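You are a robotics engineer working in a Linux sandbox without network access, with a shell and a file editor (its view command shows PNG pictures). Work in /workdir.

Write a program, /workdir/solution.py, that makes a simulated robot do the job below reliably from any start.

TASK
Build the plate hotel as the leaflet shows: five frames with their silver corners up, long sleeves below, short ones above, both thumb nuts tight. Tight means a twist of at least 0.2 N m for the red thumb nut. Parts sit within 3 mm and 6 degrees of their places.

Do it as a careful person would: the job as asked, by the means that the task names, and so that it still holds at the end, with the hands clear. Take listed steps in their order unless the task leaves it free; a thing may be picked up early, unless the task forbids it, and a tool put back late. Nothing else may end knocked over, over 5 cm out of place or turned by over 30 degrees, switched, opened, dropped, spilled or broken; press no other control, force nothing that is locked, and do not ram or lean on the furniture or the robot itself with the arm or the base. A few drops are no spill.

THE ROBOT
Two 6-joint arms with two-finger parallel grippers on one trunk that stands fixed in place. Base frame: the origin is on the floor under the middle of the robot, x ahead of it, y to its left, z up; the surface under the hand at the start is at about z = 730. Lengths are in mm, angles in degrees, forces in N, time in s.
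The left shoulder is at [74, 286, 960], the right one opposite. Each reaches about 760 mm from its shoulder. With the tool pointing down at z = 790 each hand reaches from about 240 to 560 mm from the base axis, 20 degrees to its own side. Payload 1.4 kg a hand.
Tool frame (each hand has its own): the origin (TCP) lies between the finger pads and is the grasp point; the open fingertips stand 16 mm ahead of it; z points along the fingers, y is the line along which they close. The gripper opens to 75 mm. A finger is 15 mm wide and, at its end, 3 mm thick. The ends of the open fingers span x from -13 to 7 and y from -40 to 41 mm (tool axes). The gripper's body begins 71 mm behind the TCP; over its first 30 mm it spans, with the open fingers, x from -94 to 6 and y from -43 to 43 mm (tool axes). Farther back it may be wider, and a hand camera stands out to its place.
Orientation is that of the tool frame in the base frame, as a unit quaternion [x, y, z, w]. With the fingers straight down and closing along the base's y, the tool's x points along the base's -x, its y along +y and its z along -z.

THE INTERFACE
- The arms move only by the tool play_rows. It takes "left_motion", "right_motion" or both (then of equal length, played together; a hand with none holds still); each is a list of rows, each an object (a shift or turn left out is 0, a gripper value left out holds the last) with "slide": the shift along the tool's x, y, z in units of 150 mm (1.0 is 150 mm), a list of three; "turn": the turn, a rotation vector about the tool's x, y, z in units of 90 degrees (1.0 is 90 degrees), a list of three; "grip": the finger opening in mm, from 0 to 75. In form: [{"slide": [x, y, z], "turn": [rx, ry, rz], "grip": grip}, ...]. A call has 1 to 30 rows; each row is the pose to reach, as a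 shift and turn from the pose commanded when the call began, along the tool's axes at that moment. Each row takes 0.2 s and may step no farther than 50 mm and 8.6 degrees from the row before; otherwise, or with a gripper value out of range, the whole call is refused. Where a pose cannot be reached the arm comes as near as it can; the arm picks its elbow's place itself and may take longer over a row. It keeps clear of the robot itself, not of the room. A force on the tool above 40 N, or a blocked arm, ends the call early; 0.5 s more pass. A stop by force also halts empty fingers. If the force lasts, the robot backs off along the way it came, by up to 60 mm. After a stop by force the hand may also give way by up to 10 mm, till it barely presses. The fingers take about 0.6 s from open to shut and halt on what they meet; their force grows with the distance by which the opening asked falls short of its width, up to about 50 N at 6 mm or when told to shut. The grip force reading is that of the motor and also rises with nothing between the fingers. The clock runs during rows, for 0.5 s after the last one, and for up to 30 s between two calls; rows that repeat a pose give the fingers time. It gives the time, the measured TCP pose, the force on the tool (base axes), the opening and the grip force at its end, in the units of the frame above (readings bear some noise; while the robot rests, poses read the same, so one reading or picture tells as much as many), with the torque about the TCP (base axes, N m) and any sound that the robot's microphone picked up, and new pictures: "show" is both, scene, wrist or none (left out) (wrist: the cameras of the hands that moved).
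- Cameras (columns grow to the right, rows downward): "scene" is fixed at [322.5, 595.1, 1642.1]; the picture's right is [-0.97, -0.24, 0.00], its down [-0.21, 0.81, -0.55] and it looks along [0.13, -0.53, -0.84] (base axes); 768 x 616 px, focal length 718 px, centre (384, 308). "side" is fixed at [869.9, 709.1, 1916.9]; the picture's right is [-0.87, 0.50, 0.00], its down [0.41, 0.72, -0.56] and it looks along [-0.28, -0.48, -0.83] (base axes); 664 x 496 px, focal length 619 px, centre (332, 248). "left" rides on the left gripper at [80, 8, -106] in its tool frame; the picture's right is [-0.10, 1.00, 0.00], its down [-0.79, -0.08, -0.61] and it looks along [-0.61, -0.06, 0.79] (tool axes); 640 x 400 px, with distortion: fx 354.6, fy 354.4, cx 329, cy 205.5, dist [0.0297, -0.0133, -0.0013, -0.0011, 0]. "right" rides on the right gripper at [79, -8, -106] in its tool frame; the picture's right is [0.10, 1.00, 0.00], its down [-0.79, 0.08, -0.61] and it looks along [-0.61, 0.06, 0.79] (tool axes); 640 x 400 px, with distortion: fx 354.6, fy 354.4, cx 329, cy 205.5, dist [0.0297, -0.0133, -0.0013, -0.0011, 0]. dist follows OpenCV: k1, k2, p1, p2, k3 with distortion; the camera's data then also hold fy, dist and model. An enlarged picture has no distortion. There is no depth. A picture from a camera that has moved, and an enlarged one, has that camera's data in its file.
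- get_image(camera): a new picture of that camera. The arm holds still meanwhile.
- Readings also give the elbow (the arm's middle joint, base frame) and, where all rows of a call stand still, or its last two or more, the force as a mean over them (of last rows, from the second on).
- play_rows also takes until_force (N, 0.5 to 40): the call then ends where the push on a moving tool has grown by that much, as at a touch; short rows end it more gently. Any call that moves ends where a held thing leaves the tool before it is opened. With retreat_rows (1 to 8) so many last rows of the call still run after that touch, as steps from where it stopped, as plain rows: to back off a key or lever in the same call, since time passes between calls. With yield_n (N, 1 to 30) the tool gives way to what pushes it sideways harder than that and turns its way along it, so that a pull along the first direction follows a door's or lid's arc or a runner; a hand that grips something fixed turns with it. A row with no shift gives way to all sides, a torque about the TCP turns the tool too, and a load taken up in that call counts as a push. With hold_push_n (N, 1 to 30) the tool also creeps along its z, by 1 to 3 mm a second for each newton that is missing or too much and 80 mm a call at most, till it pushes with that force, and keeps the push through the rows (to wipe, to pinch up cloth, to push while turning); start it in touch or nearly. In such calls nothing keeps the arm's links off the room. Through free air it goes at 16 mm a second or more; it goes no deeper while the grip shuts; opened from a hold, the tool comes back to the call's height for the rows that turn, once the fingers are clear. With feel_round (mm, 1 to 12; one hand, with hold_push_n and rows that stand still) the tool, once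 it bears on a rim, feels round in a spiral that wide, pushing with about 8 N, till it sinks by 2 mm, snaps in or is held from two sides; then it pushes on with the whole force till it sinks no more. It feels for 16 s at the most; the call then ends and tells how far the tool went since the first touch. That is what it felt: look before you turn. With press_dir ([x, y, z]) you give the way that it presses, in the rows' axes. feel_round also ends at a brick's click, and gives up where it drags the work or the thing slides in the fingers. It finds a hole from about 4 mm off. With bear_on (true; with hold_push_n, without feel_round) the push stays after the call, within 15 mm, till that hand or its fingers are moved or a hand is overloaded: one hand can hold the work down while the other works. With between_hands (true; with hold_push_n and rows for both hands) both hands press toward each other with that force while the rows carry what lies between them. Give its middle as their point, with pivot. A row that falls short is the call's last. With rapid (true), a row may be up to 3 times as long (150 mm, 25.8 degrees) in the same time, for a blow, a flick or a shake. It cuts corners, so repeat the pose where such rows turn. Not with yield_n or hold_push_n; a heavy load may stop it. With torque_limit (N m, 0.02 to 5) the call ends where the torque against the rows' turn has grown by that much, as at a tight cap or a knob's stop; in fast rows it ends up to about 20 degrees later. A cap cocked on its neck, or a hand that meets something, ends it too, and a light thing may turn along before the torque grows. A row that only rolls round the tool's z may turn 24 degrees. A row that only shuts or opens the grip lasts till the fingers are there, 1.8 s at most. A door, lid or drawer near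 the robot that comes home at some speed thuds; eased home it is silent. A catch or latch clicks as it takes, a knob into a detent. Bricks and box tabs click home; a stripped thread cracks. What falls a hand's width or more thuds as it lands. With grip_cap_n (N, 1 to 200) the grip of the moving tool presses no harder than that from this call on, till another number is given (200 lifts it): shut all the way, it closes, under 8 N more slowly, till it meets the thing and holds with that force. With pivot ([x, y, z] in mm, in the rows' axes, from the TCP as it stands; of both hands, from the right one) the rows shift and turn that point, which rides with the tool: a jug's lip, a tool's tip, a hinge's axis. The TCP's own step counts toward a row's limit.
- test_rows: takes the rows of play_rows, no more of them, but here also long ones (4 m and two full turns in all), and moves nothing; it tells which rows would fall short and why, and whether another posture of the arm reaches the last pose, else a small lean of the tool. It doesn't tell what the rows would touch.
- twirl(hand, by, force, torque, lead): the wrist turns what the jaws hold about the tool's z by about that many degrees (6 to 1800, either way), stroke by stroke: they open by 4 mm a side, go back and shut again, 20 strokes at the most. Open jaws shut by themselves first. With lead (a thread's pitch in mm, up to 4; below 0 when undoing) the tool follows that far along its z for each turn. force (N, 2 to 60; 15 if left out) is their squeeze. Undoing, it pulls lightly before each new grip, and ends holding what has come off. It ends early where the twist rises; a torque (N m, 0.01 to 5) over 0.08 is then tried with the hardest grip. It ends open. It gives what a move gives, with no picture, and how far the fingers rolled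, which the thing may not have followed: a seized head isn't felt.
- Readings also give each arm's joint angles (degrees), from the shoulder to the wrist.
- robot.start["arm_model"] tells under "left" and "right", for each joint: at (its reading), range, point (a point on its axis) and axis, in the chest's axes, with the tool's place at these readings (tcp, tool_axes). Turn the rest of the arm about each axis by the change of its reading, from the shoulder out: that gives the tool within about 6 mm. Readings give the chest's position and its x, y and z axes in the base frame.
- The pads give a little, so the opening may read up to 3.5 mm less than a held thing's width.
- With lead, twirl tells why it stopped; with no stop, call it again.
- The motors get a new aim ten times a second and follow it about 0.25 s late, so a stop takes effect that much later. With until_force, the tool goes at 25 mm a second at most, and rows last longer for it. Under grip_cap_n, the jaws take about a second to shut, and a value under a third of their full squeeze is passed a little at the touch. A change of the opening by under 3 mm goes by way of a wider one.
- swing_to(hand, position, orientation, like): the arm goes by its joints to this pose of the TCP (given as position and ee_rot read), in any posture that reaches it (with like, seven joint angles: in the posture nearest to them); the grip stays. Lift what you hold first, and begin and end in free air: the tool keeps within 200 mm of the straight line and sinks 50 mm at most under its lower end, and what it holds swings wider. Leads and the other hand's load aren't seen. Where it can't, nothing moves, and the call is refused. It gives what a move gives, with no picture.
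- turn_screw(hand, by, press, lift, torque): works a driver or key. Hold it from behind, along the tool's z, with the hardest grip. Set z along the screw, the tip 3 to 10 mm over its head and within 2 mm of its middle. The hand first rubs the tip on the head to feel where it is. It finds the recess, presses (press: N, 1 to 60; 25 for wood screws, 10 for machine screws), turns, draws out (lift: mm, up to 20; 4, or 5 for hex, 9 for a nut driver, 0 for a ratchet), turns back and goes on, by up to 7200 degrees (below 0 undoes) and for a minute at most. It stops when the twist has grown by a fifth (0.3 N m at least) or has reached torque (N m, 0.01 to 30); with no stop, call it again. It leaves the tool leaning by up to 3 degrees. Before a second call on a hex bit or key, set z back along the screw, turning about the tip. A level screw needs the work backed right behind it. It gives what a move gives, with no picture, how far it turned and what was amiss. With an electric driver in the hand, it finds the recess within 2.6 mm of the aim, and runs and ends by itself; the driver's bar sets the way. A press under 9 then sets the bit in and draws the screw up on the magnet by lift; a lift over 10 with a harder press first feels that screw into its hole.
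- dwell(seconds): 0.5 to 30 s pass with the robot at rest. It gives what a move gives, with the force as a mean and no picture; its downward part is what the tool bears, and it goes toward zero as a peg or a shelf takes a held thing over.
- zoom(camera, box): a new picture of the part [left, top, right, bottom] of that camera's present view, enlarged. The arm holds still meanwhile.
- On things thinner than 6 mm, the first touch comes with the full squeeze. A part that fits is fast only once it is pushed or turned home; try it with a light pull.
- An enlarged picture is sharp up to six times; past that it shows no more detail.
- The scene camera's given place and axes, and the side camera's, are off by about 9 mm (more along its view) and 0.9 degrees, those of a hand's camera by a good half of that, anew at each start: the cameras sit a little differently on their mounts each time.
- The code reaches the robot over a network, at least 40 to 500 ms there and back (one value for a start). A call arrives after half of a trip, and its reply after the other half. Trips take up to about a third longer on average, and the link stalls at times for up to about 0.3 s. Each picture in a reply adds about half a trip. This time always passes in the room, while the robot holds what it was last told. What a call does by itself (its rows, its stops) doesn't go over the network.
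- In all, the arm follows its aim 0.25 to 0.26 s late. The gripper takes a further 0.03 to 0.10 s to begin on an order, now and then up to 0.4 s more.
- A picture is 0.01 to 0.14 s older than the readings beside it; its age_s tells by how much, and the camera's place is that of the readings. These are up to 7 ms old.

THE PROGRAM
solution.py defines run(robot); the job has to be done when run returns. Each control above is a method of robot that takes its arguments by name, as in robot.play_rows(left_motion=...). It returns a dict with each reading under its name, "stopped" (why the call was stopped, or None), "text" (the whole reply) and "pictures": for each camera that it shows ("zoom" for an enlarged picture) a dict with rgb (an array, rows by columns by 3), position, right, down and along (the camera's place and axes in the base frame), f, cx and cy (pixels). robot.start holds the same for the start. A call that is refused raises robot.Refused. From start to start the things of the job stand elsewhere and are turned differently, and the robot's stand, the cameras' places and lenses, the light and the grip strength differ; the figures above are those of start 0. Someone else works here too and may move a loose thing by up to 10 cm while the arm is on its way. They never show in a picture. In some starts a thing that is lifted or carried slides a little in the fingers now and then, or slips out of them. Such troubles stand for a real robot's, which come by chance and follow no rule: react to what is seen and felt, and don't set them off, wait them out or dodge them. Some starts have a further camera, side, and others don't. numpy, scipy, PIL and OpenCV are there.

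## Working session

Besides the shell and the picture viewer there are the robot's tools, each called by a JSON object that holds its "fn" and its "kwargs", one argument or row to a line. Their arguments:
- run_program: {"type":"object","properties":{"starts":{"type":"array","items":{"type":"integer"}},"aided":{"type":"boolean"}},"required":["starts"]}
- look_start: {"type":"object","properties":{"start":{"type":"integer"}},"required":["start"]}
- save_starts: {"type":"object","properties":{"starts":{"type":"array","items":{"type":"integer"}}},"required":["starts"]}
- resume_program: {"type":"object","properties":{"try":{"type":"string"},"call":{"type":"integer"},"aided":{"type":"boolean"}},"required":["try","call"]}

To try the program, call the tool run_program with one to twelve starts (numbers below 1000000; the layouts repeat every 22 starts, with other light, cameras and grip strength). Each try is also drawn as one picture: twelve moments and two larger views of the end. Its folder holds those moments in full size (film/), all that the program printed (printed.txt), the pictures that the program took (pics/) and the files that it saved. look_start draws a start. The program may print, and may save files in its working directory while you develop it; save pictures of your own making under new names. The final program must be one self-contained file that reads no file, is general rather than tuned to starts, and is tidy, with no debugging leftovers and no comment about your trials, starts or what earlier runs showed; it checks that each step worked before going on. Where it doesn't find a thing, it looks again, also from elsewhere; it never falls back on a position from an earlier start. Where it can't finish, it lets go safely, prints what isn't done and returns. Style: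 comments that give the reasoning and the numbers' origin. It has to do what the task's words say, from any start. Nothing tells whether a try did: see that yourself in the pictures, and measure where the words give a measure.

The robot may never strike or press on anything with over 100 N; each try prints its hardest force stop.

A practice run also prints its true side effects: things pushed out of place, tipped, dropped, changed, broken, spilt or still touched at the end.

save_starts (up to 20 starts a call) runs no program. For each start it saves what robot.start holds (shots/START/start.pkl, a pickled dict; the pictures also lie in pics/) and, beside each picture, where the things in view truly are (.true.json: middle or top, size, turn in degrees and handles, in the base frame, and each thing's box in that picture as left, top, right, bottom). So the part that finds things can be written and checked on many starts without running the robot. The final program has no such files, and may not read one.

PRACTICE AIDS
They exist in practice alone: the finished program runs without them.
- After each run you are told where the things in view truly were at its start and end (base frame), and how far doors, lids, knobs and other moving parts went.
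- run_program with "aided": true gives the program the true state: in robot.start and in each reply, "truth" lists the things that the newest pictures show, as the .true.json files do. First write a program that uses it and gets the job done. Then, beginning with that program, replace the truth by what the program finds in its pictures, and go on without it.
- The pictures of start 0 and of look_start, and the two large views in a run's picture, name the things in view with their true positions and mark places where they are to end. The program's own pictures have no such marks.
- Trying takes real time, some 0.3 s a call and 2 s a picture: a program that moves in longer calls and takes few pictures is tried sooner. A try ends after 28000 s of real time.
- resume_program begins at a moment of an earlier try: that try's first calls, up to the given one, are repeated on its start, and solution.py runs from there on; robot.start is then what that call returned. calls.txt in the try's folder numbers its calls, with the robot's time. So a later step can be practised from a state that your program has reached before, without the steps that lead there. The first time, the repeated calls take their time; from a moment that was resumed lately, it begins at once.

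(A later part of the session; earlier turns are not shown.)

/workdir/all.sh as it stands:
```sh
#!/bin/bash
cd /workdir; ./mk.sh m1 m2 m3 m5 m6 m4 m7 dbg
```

```bash
cd /workdir/dev; sed -n 301,570p m3.py; cat /tmp/dryA.txt /tmp/dryB.txt | cut -c1-200
```

```text
    It holds the pose found, the information H and pull g that the edges alone give about it,
    the share of the outline that is in sight, how much of that met an edge (sharp), and that with allowances (good)."""

    def __init__(self, view, shape, T, S, hidden, resting):
        trace = Trace(view, shape, T, hidden)
        self.sharp, self.good, self.share = 0., 0., trace.share
        if len(trace.X) < 12:
            return
        jump, reach = rough_fit(view, shape, trace, S)
        self.T, bloom, grain = T @ twist(jump), 0., view.grain(T)
        # The last unknown is by how many pixels blur and glare shift all edges outward.
        prior = np.diag([0.] * 6 + [1 / .3 ** 2])
        prior[:6, :6] = np.linalg.inv(S)
        for reach in np.geomspace(reach, 2.5 * grain + 1, 5):
            trace = Trace(view, shape, self.T, hidden)
            if len(trace.X) < 12:
                return
            shaded = ~trace.top & resting
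            offset, strength = edge_offsets(view, shape, trace, reach, shaded)
            J, step = np.c_[trace.J, np.ones(len(offset))], np.zeros(7)
            trust = (strength > 4) * np.where(shaded, .15, 1) / grain ** 2
            away = np.r_[untwist(inv(T) @ self.T), bloom]
            for width in (.4, .25, .18):
                miss = offset - bloom - J @ step
                w = trust / (1 + (miss / (reach * width)) ** 2)
                H = J.T @ (w[:, None] * J)
                step = np.linalg.solve(H + prior, J.T @ (w * (offset - bloom)) - prior @ away)
            miss = offset - bloom - J @ step
            self.T, bloom = self.T @ twist(step[:6]), bloom + step[6]
        # Neighbouring edge points err alike, so four count as one.
        self.H = (H[:6, :6] - np.outer(H[6, :6], H[6, :6]) / (H[6, 6] + prior[6, 6])) / 4
        self.g = J[:, :6].T @ (w * miss) / 4
        met = (strength > 4) & (abs(miss) < 1.6 * grain)
        self.met, self.trace = met, trace  # DEV
        if met.sum() >= 12:
            # Before black, a part may show no sharp edge.  A black one is then given the benefit of the doubt,
            # a coloured one if its colour ends about there.
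            image = view.patches(shape.colour) if isinstance(shape, Barrel) else view.mix(shape.colour)
            inner, outer = (sample(image, trace.uv + k * (1.5 + 2 * grain) * trace.normal) for k in BOTH)
            mute = inner > outer if isinstance(shape, Barrel) else (shape.colour == 'dark') & (
                np.maximum(inner, outer) < .65 * np.median(inner[met]) + .35 * np.median(outer[met]))
            self.sharp, self.good = met.mean(), met.sum() / (len(met) - .75 * (mute & ~met).sum())


class RodFit:
    """The like for a rod.  Steel may be lighter or darker than what lies behind it, so the rod is
    found as the straight line along which short pieces show two sharp edges, its width apart."""

    def __init__(self, view, shape, T, S, hidden, resting):
        trace = Trace(view, shape, T, hidden)
        self.good, self.share, self.T = 0., trace.share, T
        if len(trace.X) < 12:
            return
        side = np.sign(trace.normal @ trace.normal[0])
        J, z = trace.J * side[:, None], trace.X[:, 2]
        reach = 3.5 * np.sqrt(np.einsum('ni,ij,nj->n', J, S, J).max()) + 2
        s = np.arange(-reach, reach, .25)
        level = sample(view.mix('steel'), trace.uv[:, None] + s[:, None] * (trace.normal * side[:, None])[:, None])
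        slope, piece = np.gradient(level, .25, axis=1), (ROD_TOP - 3 - z) // 8
        pieces = [[(piece == k) & (side == u) for u in BOTH] for k in np.unique(piece)]
        pieces = [p for p in pieces if min(map(np.sum, p)) >= 4]
        if not pieces:
            return
        edges = np.sqrt([[norm(slope[m].mean(0)) for m in p] for p in pieces])
        rows = np.array([J[a | b].mean(0) for a, b in pieces])
        # The line may slant only as far as the rod's lean is in doubt.
        slant = 3 * np.sqrt((rows[-1] - rows[0]) @ S @ (rows[-1] - rows[0])) + .01
        t = np.array([z[a | b].mean() for a, b in pieces])
        t = (t - t.mean()) / max(np.ptp(t), 1)
        lines = s[:, None, None] + np.linspace(-slant, slant, 21)[:, None] * t
        met = np.array([[np.interp(lines[..., k], s, e, 0, 0) for e in pair] for k, pair in enumerate(edges)])
        score = np.minimum(met, 5).mean((0, 1)) + .2 * met.mean((0, 1)) - .4 * (s[:, None] / reach) ** 2
        i, j = np.unravel_index(score.argmax(), score.shape)
        rival = score[abs(s - s[i]) > 3 * view.grain(T) + 1].max(initial=0)
        self.good = (met[..., i, j].min(1) > 1.5).mean() * (score[i, j] > 1.12 * rival)
        w = 1 / view.grain(T) ** 2 * min(1, 4 / len(rows))
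        self.H, self.g = w * rows.T @ rows, w * rows.T @ lines[i, j]
        trace.uv = trace.uv + np.interp(-z, -np.array([z[a | b].mean() for a, b in pieces]), lines[i, j])[:, None] * trace.normal * side[:, None]; self.trace, self.met, self.rod = trace, np.ones(len(z), bool), (score[i, j], rival, lines[i, j])  # DEV


# ---------------------------------------------------------------- what is where

class Part:
    """A thing on the table.  Its pose is `rest` with the filter's twist, relative to its holder:
    a hand's side, the base that it is stacked on, or None for the room.  `finder` is where it was first seen from."""

    def __init__(self, kind, finder=np.zeros(3)):
        self.kind, self.shape, self.votes, self.finder = kind, SHAPES.get(kind), 1, finder
        self.rest, self.holder = np.eye(4), None


def adjoint(T):
    """Turns a twist in the frame T into one in the outer frame."""
    R = T[:3, :3]
    return np.block([[R, np.cross(T[:3, 3], R.T).T], [0 * R, R]])


# No fit is trusted beyond FLOOR.  STRAY is what the arm model misses at a joint, SAG how far a link bends per N m.
FLOOR = np.array([.12] * 3 + [.06 * DEG] * 3)
STRAY = np.array([.08, .08, .1, .12, .12, .12]) * DEG
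SAG = np.array([0, 0, .5]) * DEG


class Belief:
    """One Kalman filter over the errors of arms and cameras and the poses of all parts."""

    def __init__(self, arms):
        self.arms, self.parts, self.slots = arms, [], {}
        self.x, self.P = np.zeros(0), np.zeros((0, 0))
        self.mounts, self.faded = {}, {}
        # The cameras' errors are those that the robot's description names.
        for camera in ('scene', 'side'):
            self.renew(camera, [7, 7, 15] + [.7 * DEG] * 3)
        for side in SIGN:
            self.renew(side, [3.5, 3.5, 7] + [.5 * DEG] * 3)
            self.renew((side, 'zero'), [1.5 * DEG] * 6)
            self.renew((side, 'sag'), [.15 * DEG, .25 * DEG, .4 * DEG])
            self.renew((side, 'lash'), [.04 * DEG] * 6)
            self.renew((side, 'stray'), STRAY)

    def renew(self, key, sigma):
        """Start a block of the state afresh, at zero with these standard deviations."""
        if key not in self.slots:
            self.slots[key] = np.arange(len(sigma)) + len(self.x)
            self.x, self.P = np.pad(self.x, (0, len(sigma))), np.pad(self.P, (0, len(sigma)))
        i = self.slots[key]
        self.x[i], self.P[i], self.P[:, i] = 0, 0, 0
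        self.P[i, i] = np.square(sigma)

    def doubt(self, part, across, up=0., yaw=0., tilt=0.):
        """Covariance in the part's own axes of a pose that is unsure by so many mm and degrees."""
        R = np.kron(np.eye(2), self.where(part)[:3, :3])
        return R.T @ np.diag(np.square([across, across, up, tilt * DEG, tilt * DEG, yaw * DEG])) @ R

    def loosen(self, part, *doubt):
        self.P[np.ix_(self.slots[part], self.slots[part])] += self.doubt(part, *doubt)

    def put(self, part, T, doubt, holder=None):
        part.rest, part.holder = inv(self.where(holder)) @ T, holder
        self.renew(part, np.zeros(6))
        self.loosen(part, *doubt)
        if part not in self.parts:
            self.parts.append(part)

    def forget(self, part):
        self.parts = [p for p in self.parts if p is not part]

    def loose(self, *kinds):
        return [p for p in self.parts if p.holder is None and p.kind in kinds]

    def fade(self, side):
        """Let what the arm model misses fade as the posture changes."""
        q, i = self.arms[side].q, self.slots[side, 'stray']
        keep = np.exp(-norm(q - self.faded.get(side, q)) / (30 * DEG))
        self.faded[side] = q
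        self.x[i] *= keep
        self.P[i] *= keep
        self.P[:, i] *= keep
        self.P[i, i] += (1 - keep ** 2) * STRAY ** 2

    def slack(self, side, q):
        """True joint angles less the read ones, apart from the play."""
        zero, sag, stray = (self.x[self.slots[side, k]] for k in ('zero', 'sag', 'stray'))
        return zero + stray + np.r_[0, SAG + sag, 0, 0] * self.arms[side].torques(q)

    def joints(self, side):
        arm = self.arms[side]
        return arm.q + self.slack(side, arm.q) + (self.x[self.slots[side, 'lash']] - LASH) * arm.play

    def where(self, thing):
        """True pose of a part, of a hand (given by its side) or of the camera that took a view."""
        if thing is None:
            return np.eye(4)
        if thing in SIGN:
            return fk(thing, self.joints(thing))
        if isinstance(thing, View):
            given = self.where(thing.camera) @ self.mounts[thing.camera] if thing.camera in SIGN else thing.given
            return given @ twist(self.x[self.slots[thing.camera]])
        own = twist(self.x[self.slots[thing]]) if thing in self.slots else np.eye(4)
        return self.where(thing.holder) @ thing.rest @ own

    def sway(self, thing):
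        """How that pose moves with the state, as twists in the room."""
        J = np.zeros((6, len(self.x)))
        if thing in SIGN:
            arm = self.arms[thing]
            places, axes = chain(thing, self.joints(thing))[1:]
            screws = np.c_[np.cross(places, axes), axes].T
            J[:, self.slots[thing, 'zero']] = J[:, self.slots[thing, 'stray']] = screws
            J[:, self.slots[thing, 'lash']] = screws * arm.play
            J[:, self.slots[thing, 'sag']] = (screws * arm.torques(arm.q))[:, 1:4]
        elif isinstance(thing, View):
            J = self.sway(thing.camera if thing.camera in SIGN else None)
            J[:, self.slots[thing.camera]] = adjoint(self.where(thing))
        elif thing is not None:
            J = self.sway(thing.holder)
            if thing in self.slots:
                J[:, self.slots[thing]] = adjoint(self.where(thing))
        return J

    def relation(self, view, part):
        """A part's pose in a view's camera, and how it moves with the state."""
        T = self.where(part)
        return inv(self.where(view)) @ T, adjoint(inv(T)) @ (self.sway(part) - self.sway(view))

    def depths(self, view, parts):
        """Depth picture of these parts and of the robot."""
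        hulls = [apply(T, h) for p in parts for T in [self.where(p)] for h in p.shape.hulls]
        hulls.append(corners(*TRUNK.ravel()))
        for side, arm in self.arms.items():
            T, joints, axes = chain(side, self.joints(side))
            hulls += [apply(T, h) for h in hand_hulls(side, arm.opening)[:8 if side == view.camera else None]]
            if side != view.camera:
                joints[5] -= 70 * axes[4]
                hulls += [np.concatenate([p + corners(*[-36, 36] * 3) for p in joints[i:i + 2]]) for i in range(1, 5)]
        back = inv(self.where(view))
        return view.depths([apply(back, h) for h in hulls])

    def cover(self, view, but):
        """Gives a test of which points in the camera's frame are hidden by the robot or by other parts."""
        depth, eye = self.depths(view, []), self.where(view)
        others = [(inv(self.where(p)) @ eye, p.shape.boxes + [[-.7, .7], [-.7, .7], [0, 0]]) for p in self.parts if p is not but]

        def hidden(Y):
            out = depth[tuple(view.px(Y).round().astype(int).T[::-1])] < Y[:, 2]
            for T, boxes in others:
                out |= crossing(T[:3, 3], apply(T, Y), boxes).min(1) < 1 - 2 / Y[:, 2]
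            return out
        return hidden

    def measure(self, view, part, shape, hidden, least, search=None):
        """Fit a shape at a part's pose; a good fit updates the state.  Gives the fit.

        `search` is the pose's covariance to search with, where that isn't the filter's."""
        for side in {view.camera, part.holder} & set(SIGN):
            self.fade(side)
        T, J = self.relation(view, part)
        floor = (FLOOR * (6 if part.kind == 'plate' else 1)) ** 2
        S = (J @ self.P @ J.T if search is None else search) + np.diag(floor)
        fit = (RodFit if isinstance(shape, Rod) else Fit)(view, shape, T, S, hidden, part.holder not in SIGN)
        if fit.good < least and part.holder in SIGN:
            # The search may have caught on a like part behind the held one.
            fit = Fit(view, shape, T, S / 9, hidden, False)
        fit.taken = fit.good >= least
        FITS.append((part, fit))  # DEV
        if fit.taken:
            damp = np.linalg.inv(np.eye(6) + fit.H * floor)
            H, g, prior = damp @ fit.H, damp @ fit.g, self.x
            for _ in range(2):
                T, J = self.relation(view, part)
                gain = self.P @ J.T @ np.linalg.inv(np.eye(6) + H @ J @ self.P @ J.T)
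                self.x = prior + gain @ (g - H @ (untwist(inv(fit.T) @ T) - J @ (self.x - prior)))
            self.P = self.P - gain @ (H @ J @ self.P)
            self.P = (self.P + self.P.T) / 2
        return fit

    def see(self, view, part, least=.6, search=None):
        return self.measure(view, part, part.shape, self.cover(view, part), least, search)

    def see_rod(self, view, base, end, foot):
        """Measure the rod at one end of the base, as far as it stands bare above `foot`."""
        return self.measure(view, base, Rod(end * SPAN, foot), self.cover(view, base), .5)

    def see_fingers(self, view):
        """The fingers' shape is known, so their outline tells where the camera sits on the hand."""
        fingers = Part('fingers')
        fingers.holder = view.camera
        return self.measure(view, fingers, Fingers(self.arms[view.camera].opening), lambda Y: Y[:, 2] < 0, .6)
```

```bash
cd /workdir/dev; for f in hook_*.py; do echo "## $f"; cat $f; done; cat dry.py; sleep 300; cat /tmp/dryA.txt /tmp/dryB.txt | cut -c1-200
```

```text
## hook_29.py
def hook(job):
    old=Job.step;n=[0]
    def step(self):
        n[0]+=1;w=self.world
        if w.missing() and not self.searched: return self.search('frame')
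        far=max(w.loose('frame'),key=lambda p:min(bearing(s,w.middle(p))[0] for s in SIGN));say('far',w.middle(far),bearing('right',w.middle(far))[0])
        if bearing('right',w.middle(far))[0]<600 or n[0]>5: raise SystemExit
        H=[h for h in w.fetching(far) if h.grasp.use=='tow']
        if n[0]<3 and H and bearing('right',w.middle(far))[0]>690: return self.tow(H[0])
        self.fetch(far,['right'],[])
    Job.step=step;w=job.world
    oldr=Job.get_ready
    def ready(self): oldr(self);self.world.site=self.world.where(self.world.base())
    Job.get_ready=ready
## hook_30.py
def hook(job):
    def step(self):
        w=self.world
        far=max(w.loose('frame'),key=lambda p:min(bearing(s,w.middle(p))[0] for s in SIGN))
        hold=[h for h in w.fetching(far) if h.grasp.use!='tow'][0]
        def shots(n):
            for i in range(n):
                r=self.robot.get_image(camera='right');v=self.view_of('right',r['pictures']['right']);TRUTH[:]=r.get('truth') or []
                S=np.diag([15,15,15,.05,.05,.05])**2
                f=Fit(v,far.shape,w.relation(v,far)[0],S,w.cover(v,far),True);E=w.where(v)
                C=inv(f.T) if hasattr(f,'T') else np.eye(4)
                say('shot',r['pictures']['right'].get('age_s'),self.arms['right'].q/DEG,'fit',f.good,C[2,3],np.arcsin(C[2,2])/DEG,'belief',E[2,3]-730,np.arcsin(E[2,2])/DEG,'DIFF',C[2,3]-E[2,3]+730,(np.arcsin(C[2,2])-np.arcsin(E[2,2]))/DEG)
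                FITS.append((far,f));f.taken=True;draw(w,v,'shot')
        goal=ik('right',shifted(hold.pose,80*UP))[0];inn=ik('right',shifted(hold.pose,[-50,0,90]))[0];say('hold',goal/DEG,inn/DEG)
        def to(q,stride): self.follow({'right':paced('right',np.array([w.joints('right'),q]),stride)},grip=70)
        for stride in (36,26,18):
            self.park('right');to(goal,stride);say('direct',stride);shots(5)
        to(goal-[0,30*DEG,0,0,0,0],12);self.robot.dwell(seconds=1);to(goal,36);say('shoulder only');shots(5)
        to(inn,12);self.robot.dwell(seconds=1);to(goal,36);say('from drawn in 36');shots(5)
        to(inn,12);self.robot.dwell(seconds=1);to(goal,18);say('from drawn in 18');shots(4)
        to(inn,36);say('back in 36');shots(4)
        to(goal-[0,0,0,40*DEG,0,0],12);self.robot.dwell(seconds=1);to(goal,36);say('wrist only');shots(4)
        self.park('right');self.survey('scene');say('far',w.middle(far))
        raise SystemExit
    def safe(self):
        try: step(self)
        except Exception: import traceback; say(traceback.format_exc()); raise SystemExit
    Job.step=safe
    oldr=Job.get_ready
    def ready(self): oldr(self);self.world.site=self.world.where(self.world.base())
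    Job.get_ready=ready
## hook_32.py
def hook(job): STOP[0]=1;drop_once([0,0,-2],2.4,84)
## hook_48.py
def hook(job): STOP[0]=6
## hook_52.py
def hook(job): STOP[0]=1;ORDER[0]='nut';drop_once([3.5,0,-2])
## hook_54.py
def hook(job): STOP[0]=1;drop_once([0,0,-2],2.4,-84)
## hook_74.py
def hook(job):
    def step(self):
        w=self.world
        far=max(w.loose('frame'),key=lambda p:min(bearing(s,w.middle(p))[0] for s in SIGN))
        hold=[h for h in w.fetching(far) if h.grasp.use!='tow'][0]
        def shots(n):
            for i in range(n):
                r=self.robot.get_image(camera='right');v=self.view_of('right',r['pictures']['right']);TRUTH[:]=r.get('truth') or []
                S=np.diag([15,15,15,.05,.05,.05])**2
                f=Fit(v,far.shape,w.relation(v,far)[0],S,w.cover(v,far),True);E=w.where(v)
                C=inv(f.T) if hasattr(f,'T') else np.eye(4)
                say('shot',r['pictures']['right'].get('age_s'),self.arms['right'].q/DEG,'fit',f.good,C[2,3],np.arcsin(C[2,2])/DEG,'belief',E[2,3]-730,np.arcsin(E[2,2])/DEG,'DIFF',C[2,3]-E[2,3]+730,(np.arcsin(C[2,2])-np.arcsin(E[2,2]))/DEG)
                FITS.append((far,f));f.taken=True;draw(w,v,'shot')
        goal=ik('right',shifted(hold.pose,80*UP))[0];inn=ik('right',shifted(hold.pose,[-50,0,90]))[0];say('hold',goal/DEG,inn/DEG)
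        def to(q,stride): self.follow({'right':paced('right',np.array([w.joints('right'),q]),stride)},grip=70)
        for stride in (36,26,18):
            self.park('right');to(goal,stride);say('direct',stride);shots(5)
        to(goal-[0,30*DEG,0,0,0,0],12);self.robot.dwell(seconds=1);to(goal,36);say('shoulder only');shots(5)
        to(inn,12);self.robot.dwell(seconds=1);to(goal,36);say('from drawn in 36');shots(5)
        to(inn,12);self.robot.dwell(seconds=1);to(goal,18);say('from drawn in 18');shots(4)
        to(inn,36);say('back in 36');shots(4)
        to(goal-[0,0,0,40*DEG,0,0],12);self.robot.dwell(seconds=1);to(goal,36);say('wrist only');shots(4)
        self.park('right');self.survey('scene');say('far',w.middle(far))
        raise SystemExit
    def safe(self):
        try: step(self)
        except Exception: import traceback; say(traceback.format_exc()); raise SystemExit
    Job.step=safe
    oldr=Job.get_ready
    def ready(self): oldr(self);self.world.site=self.world.where(self.world.base())
    Job.get_ready=ready
"""offline dry run: perfect arms, perfect belief"""
from env import *
import io,contextlib
g=build('m1','m2','m3','m5','m6','m4','m7','dbg');globals().update(g)
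from lay import layout
g['show']=lambda *a:None
PLATE=[(409,30),(410,30),(410,30),(360,-70),(460,-20),(409,30),(360,30),(409,30),(410,30),(310,30),(409,-20),(360,-20),(409,30),(410,-70),(409,30),(409,30),(410,30),(360,-20),(360,30),(409,-70),(409,-20),(310,30)]
class F: taken=True
class Dry(Job):
    def __init__(s,n,seed=0):
        st=start(n)
        class R: start=st;Refused=KeyboardInterrupt
        super().__init__(R);w=s.world;s.rows=0;s.ev=[];s.worst=99;w.turned_over=lambda *a:False;s.tw=0
        w.see=w.see_rod=lambda *a,**k:F;w.see_fingers=lambda v:F;w.survey=lambda v:list(w.parts);w.slack=lambda side,q:0*q
        w.put(Part('plate'),flat(*PLATE[n%22],np.pi/2),(0,));rng=np.random.default_rng(seed)
        L=layout(n%22);mv=rng.integers(len(L)) if seed else -1
        for i,t in enumerate(L):
            k=KIND[t['name']];c=np.array(t['centre'],float)
            R_=about(2,t['yaw']*DEG)
            if t['tilt']>45: R_=about(2,LY[n%22]*DEG)@about(1,np.pi/2)
            if k=='nut' and NUT: rng2=np.random.default_rng(n+i+NUT[0]);pit=rng2.choice([90,180]);R_=about(2,rng2.uniform(0,7))@about(1,pit*DEG);c[2]+=5.6*(pit==90);s.ev.append('[nut%d]'%pit)
            p=Part(k);w.put(p,pose(c-R_[:,2]*HALFH[k],R_),(0,))
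            if i==mv: moved=p
        s.ready=False;w.forget=lambda p:None
        if 'SHIFT' in os.environ:
            for p in w.parts: w.put(p,shifted(w.where(p),np.r_[eval(os.environ['SHIFT']),0]),(0,))
        if seed:
            for _ in range(200):
                a=rng.uniform(0,7);T=shifted(w.where(moved),rng.uniform(50,100)*np.array([np.cos(a),np.sin(a),0]));T[2,3]-=w.floor(w.middle(moved))-TABLE if moved.kind!='base' else 0
                if w.on_table(apply(T,moved.shape.skin),15).all() and all(gap(spread(moved.shape.skin,T[None]),TOWER if o.kind=='base' else o.shape,w.where(o))[0]>12 and (moved.kind!='base' or gap(spread(o.shape.skin,w.where(o)[None]),TOWER,T)[0]>12) for o in w.parts if o is not moved) and min(bearing(x,T[:3,3])[0] for x in SIGN)<max(690,min(bearing(x,w.where(moved)[:3,3])[0] for x in SIGN)):
                    w.put(moved,T,(0,));s.ev.append('[%s>%d,%d]'%(moved.kind,*T[:2,3]));break
    def get_ready(s):
        s.park(*SIGN)
        for side in SIGN:
            for place in LOOKOUTS: s.look_from(side,place)
            s.park(side)
    def attempt(s,a):
        ok=super().attempt(a)
        if not ok:
            s.ev.append('!')
            if s.ev.count('!')>4: raise SystemExit
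        return ok
    def turn(s,side,held,foot,a,b,**o):
        super().turn(side,held,foot,a,b,**o);s.reply={**s.reply,side+'_wrist_torque':[0,0,.4*(s.arms[side].opening<30 and foot<202.1)]}
    def screw(s,nut,side): s.width=27.2;super().screw(nut,side)
    def take_charge(s,side): s.arms[side].astray=False
    def look(s,c): return s.views[c]
    def zoom(s,c,*a): return s.views[c]
    def follow(s,paths,grip=None,free=True,**o):
        for side,p in paths.items():
            p=np.array(p);s.rows+=len(p)+4
            if (p<LOW).any() or (p>HIGH).any(): say('LIMIT',side,(p.min(0)/DEG,p.max(0)/DEG));s.ev.append('LIMIT')
            s.arms[side].q=s.arms[side].command=p[-1]
            if grip is not None: s.arms[side].opening=grip
        NOW[0]=s.rows*.2
    def grip(s,sides,opening,**o):
        for side in sides: s.arms[side].opening=opening or s.width
    def jiggle(s,*a): pass
    def lower(s,*a): pass
    def nudge(s,side,step): s.arms[side].q=s.arms[side].q+step
    def take(s,h): s.width=h.grasp.width;s.ev.append('%s%s%d'%(h.side[0].upper(),h.part.kind[0],round(np.arccos(-(h.stance@h.grasp.coming)[2,2])/DEG)));super().take(h)
    def set_down(s,*a): s.ev[-1]='('+s.ev[-1]+')';super().set_down(*a)
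    def drag(s,way,h): T=way[-1];s.width=8;s.ev.append('BASE%d,%d,%d@%d,%d'%(*T[:2,3],yaw_of(T)/DEG,h[0].pad[2],h[1].pad[2]));super().drag(way,h)
NUT=[int(os.environ['NUT'])] if 'NUT' in os.environ else []
LY={0:0,1:0,6:0,12:0}
def lying_yaws():
    for n in LY:
        s=start(n+22 if n==12 else n);arms={k:Arm(k,s) for k in SIGN};B=World(arms);V={k:View(k,p) for k,p in s['pictures'].items()}
        for k in SIGN: B.mounts[k]=inv(arms[k].read_pose)@V[k].given;B.see_fingers(V[k])
        for k in ('scene','side','left','right'):
            if k in V: B.survey(V[k])
        print(n,[(p.kind,np.arctan2(*B.where(p)[1::-1,2])/DEG) for p in B.parts if abs(B.where(p)[2,2])<.7])
if __name__=='__main__':
    if sys.argv[1]=='y': lying_yaws();sys.exit()
    for a in sys.argv[1:]:
        n,seed=(list(map(int,a.split(':')))+[0])[:2];g['OUT'][0]=open('/tmp/dry_%s.txt'%a,'w');t0=time.time();j=Dry(n,seed);buf=io.StringIO()
        try:
            with contextlib.redirect_stdout(buf): j.build()
        except SystemExit: pass
        print(a,'OK' if len(j.tight)==2 else 'FAIL',' '.join(set(l.split(':')[1] for l in buf.getvalue().splitlines())),'%ds cpu%d'%(j.rows*.2,time.time()-t0),' '.join(j.ev),flush=True)
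0 OK  1279s cpu36 (Ll10) BASE519,60,90@90,90 Lf40 Rl38 Ll38 Lf40 Rl38 Ll0 Rf40 Ls38 Rs38 Lf40 Ls38 Rs38 (Rf50) Rf40 Rn38 Ln38
1 OK  1329s cpu37 (Ls44) (Ll58) Lf40 Ll38 Rl38 Lf40 Ll38 (Rl30) Rl0 Rf40 Ls38 Rs38 Lf40 Rs38 Ls38 (Rf50) Rf40 Rn38 Ln38
2 OK  1249s cpu38 (Rl56) BASE520,0,-90@90,90 Lf40 Rl38 Ll38 Rf40 Rl38 Ll38 Lf40 Ls38 Rs38 Rf40 Ls50 Rs44 Lf40 Ln38 Rn38
3 OK  1283s cpu45 (Rl38) Lf40 Rl38 Ll38 Rf34 Rl38 Ll38 Lf40 Rs38 Ls38 (Rf40) Lf40 Rs38 Ls38 (Rf45) Rf40 Rn38 (Rn38) Ln38
4 OK  1420s cpu40 (Lf40) BASE570,120,-72@90,90 (Rs54) BASE570,0,-89@90,90 Lf40 Ll38 Rl38 Rf40 Rl38 (Rl64) Ll38 Lf40 Rs38 Ls38 Lf45 Rs38 Ls50 (Rf45) Rf40 Rn38 (Rn38) Ln38
5 OK  1243s cpu34 BASE519,30,-89@90,90 Lf40 Rl38 Ll38 Lf40 Rl38 Ll38 Rf40 Rs38 Ls38 Lf40 Rs38 Ls38 Rf40 Rn38 Ln38
6 OK  1293s cpu40 (Ll38) (Rl38) Rf40 Rl50 Ll38 Lf40 Ll38 Rl38 Rf40 Ls38 Rs38 Lf40 Ls38 (Ls46) Rs0 (Lf28) Lf40 Rn38 Ln38
7 OK  1386s cpu35 BASE554,-60,-72@90,90 Rf40 Rl38 Ll38 Lf50 Rl38 Ll38 Lf50 Ls50 Rs38 Lf50 Ls38 Rs38 (Rf45) Rf40 Rn38 (Rn38) Ln38
11 OK  1226s cpu40 (Ls38) Rf40 Rl38 Ll38 Lf40 Ll44 Rl38 Lf40 Ls44 Rs38 (Rf40) Lf40 Rs38 Ls38 (Rf45) Rf40 Rn38 Ln38
12 OK  1324s cpu29 BASE589,0,-90@90,90 Lf45 Rl44 Ll44 Lf45 Rl44 Ll44 Rf45 Rs44 Ls44 Lf45 Rs44 Ls0 Rf45 Rn38 Ln44
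13 OK  1249s cpu35 (Ls38) BASE520,-60,89@90,90 Rf40 Rl50 Ll38 Lf40 Rl38 Ll38 Lf40 Rs38 Ls38 Lf40 Rs38 Ls38 Rf45 Rn38 Ln38
14 OK  1285s cpu35 BASE554,0,-89@90,90 Lf40 Rl38 Ll38 Lf40 Rl38 Ll38 Rf40 Rs38 Ls38 Lf40 Rs38 Ls38 (Rf50) Rf40 Rn38 Ln38
15 OK  1291s cpu36 BASE554,0,90@90,90 Lf40 Rl38 Ll38 Lf40 Rl38 Ll38 Rf40 Ls38 Rs38 Lf40 Rs38 Ls38 (Rf50) Rf40 Rn38 Ln44
16 OK  1300s cpu34 BASE555,-30,89@90,90 Rf40 Ll50 Rl38 Lf40 Rl38 Ll38 Lf40 Ls38 Rs38 Lf45 Rs38 Ls38 (Rf40) Rf40 Rn38 Ln50
17 OK  1271s cpu39 (Rl38) Rf40 Ll38 Rl38 Lf40 Rl38 Ll38 Lf40 Ls44 Rs38 (Rf40) Lf40 Rs38 Ls38 (Rf40) Rf40 Rn38 Ln38
18 OK  1174s cpu41 Lf34 (Ll38) Ll38 Rl38 Rf40 Ll38 Rl38 Lf40 Ls38 Rs38 (Lf34) Lf40 Ls38 Rs38 (Rf40) Rf40 Rn38 Ln38
```

```bash
sleep 100; cat /tmp/dryA.txt /tmp/dryB.txt | cut -c1-200 | egrep "^(8|9|10|19|20|21) "; cd /workdir; rm -f dev/hook_30.py dev/hook_74.py dev/hook_48.py dev/stop; ./all.sh; rm -rf dev_bak11; mkdir dev_bak11; cp dev/m?.py dev/dbg.py dev_bak11/; df -h /workdir | tail -1; du -sh runs
```

```text
8 OK  1276s cpu34 Lf45 Ll44 Rl44 Lf45 Ll44 Rl44 Lf45 Ls38 Rs44 (Rf40) Rf45 Rs44 Ls44 Rf50 Ln38 Rn44
9 OK  1146s cpu42 (Rl38) (Rl38) Lf34 Rl38 Ll38 Rf34 Rl38 Ll38 Lf40 Rs38 Ls38 Rf40 Rs44 Ls38 (Rf40) Lf34 Rn38 Ln38
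10 OK  1226s cpu33 Lf40 Rl38 Ll38 Rf40 Rl38 Ll38 Lf40 Rs38 Ls38 Lf40 Rs38 Ls38 Rf45 Rn38 Ln50
19 OK  1305s cpu32 BASE554,-30,90@90,90 Lf40 Rl38 Ll38 Rf40 Rl38 Ll38 Lf40 Rs38 Ls38 Lf40 Rs44 Ls38 Rf50 Rn38 Ln44
20 OK  1292s cpu33 (Rl64) Lf45 Rl38 Ll44 Rf40 Rl38 Ll44 Lf45 Rs38 Ls44 Lf45 Rs44 Ls44 Rf50 Rn38 Ln50
21 OK  1174s cpu45 (Ll38) Lf34 Ll38 Rl38 Rf40 Ll38 Rl56 Lf40 Ls44 Rs38 (Rf40) Lf34 Ls38 Rs38 (Rf40) Rf40 Rn38 Ln38
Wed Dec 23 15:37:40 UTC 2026
/dev/vda        252G  5.4G   76G   7% /
3.6G	runs
```

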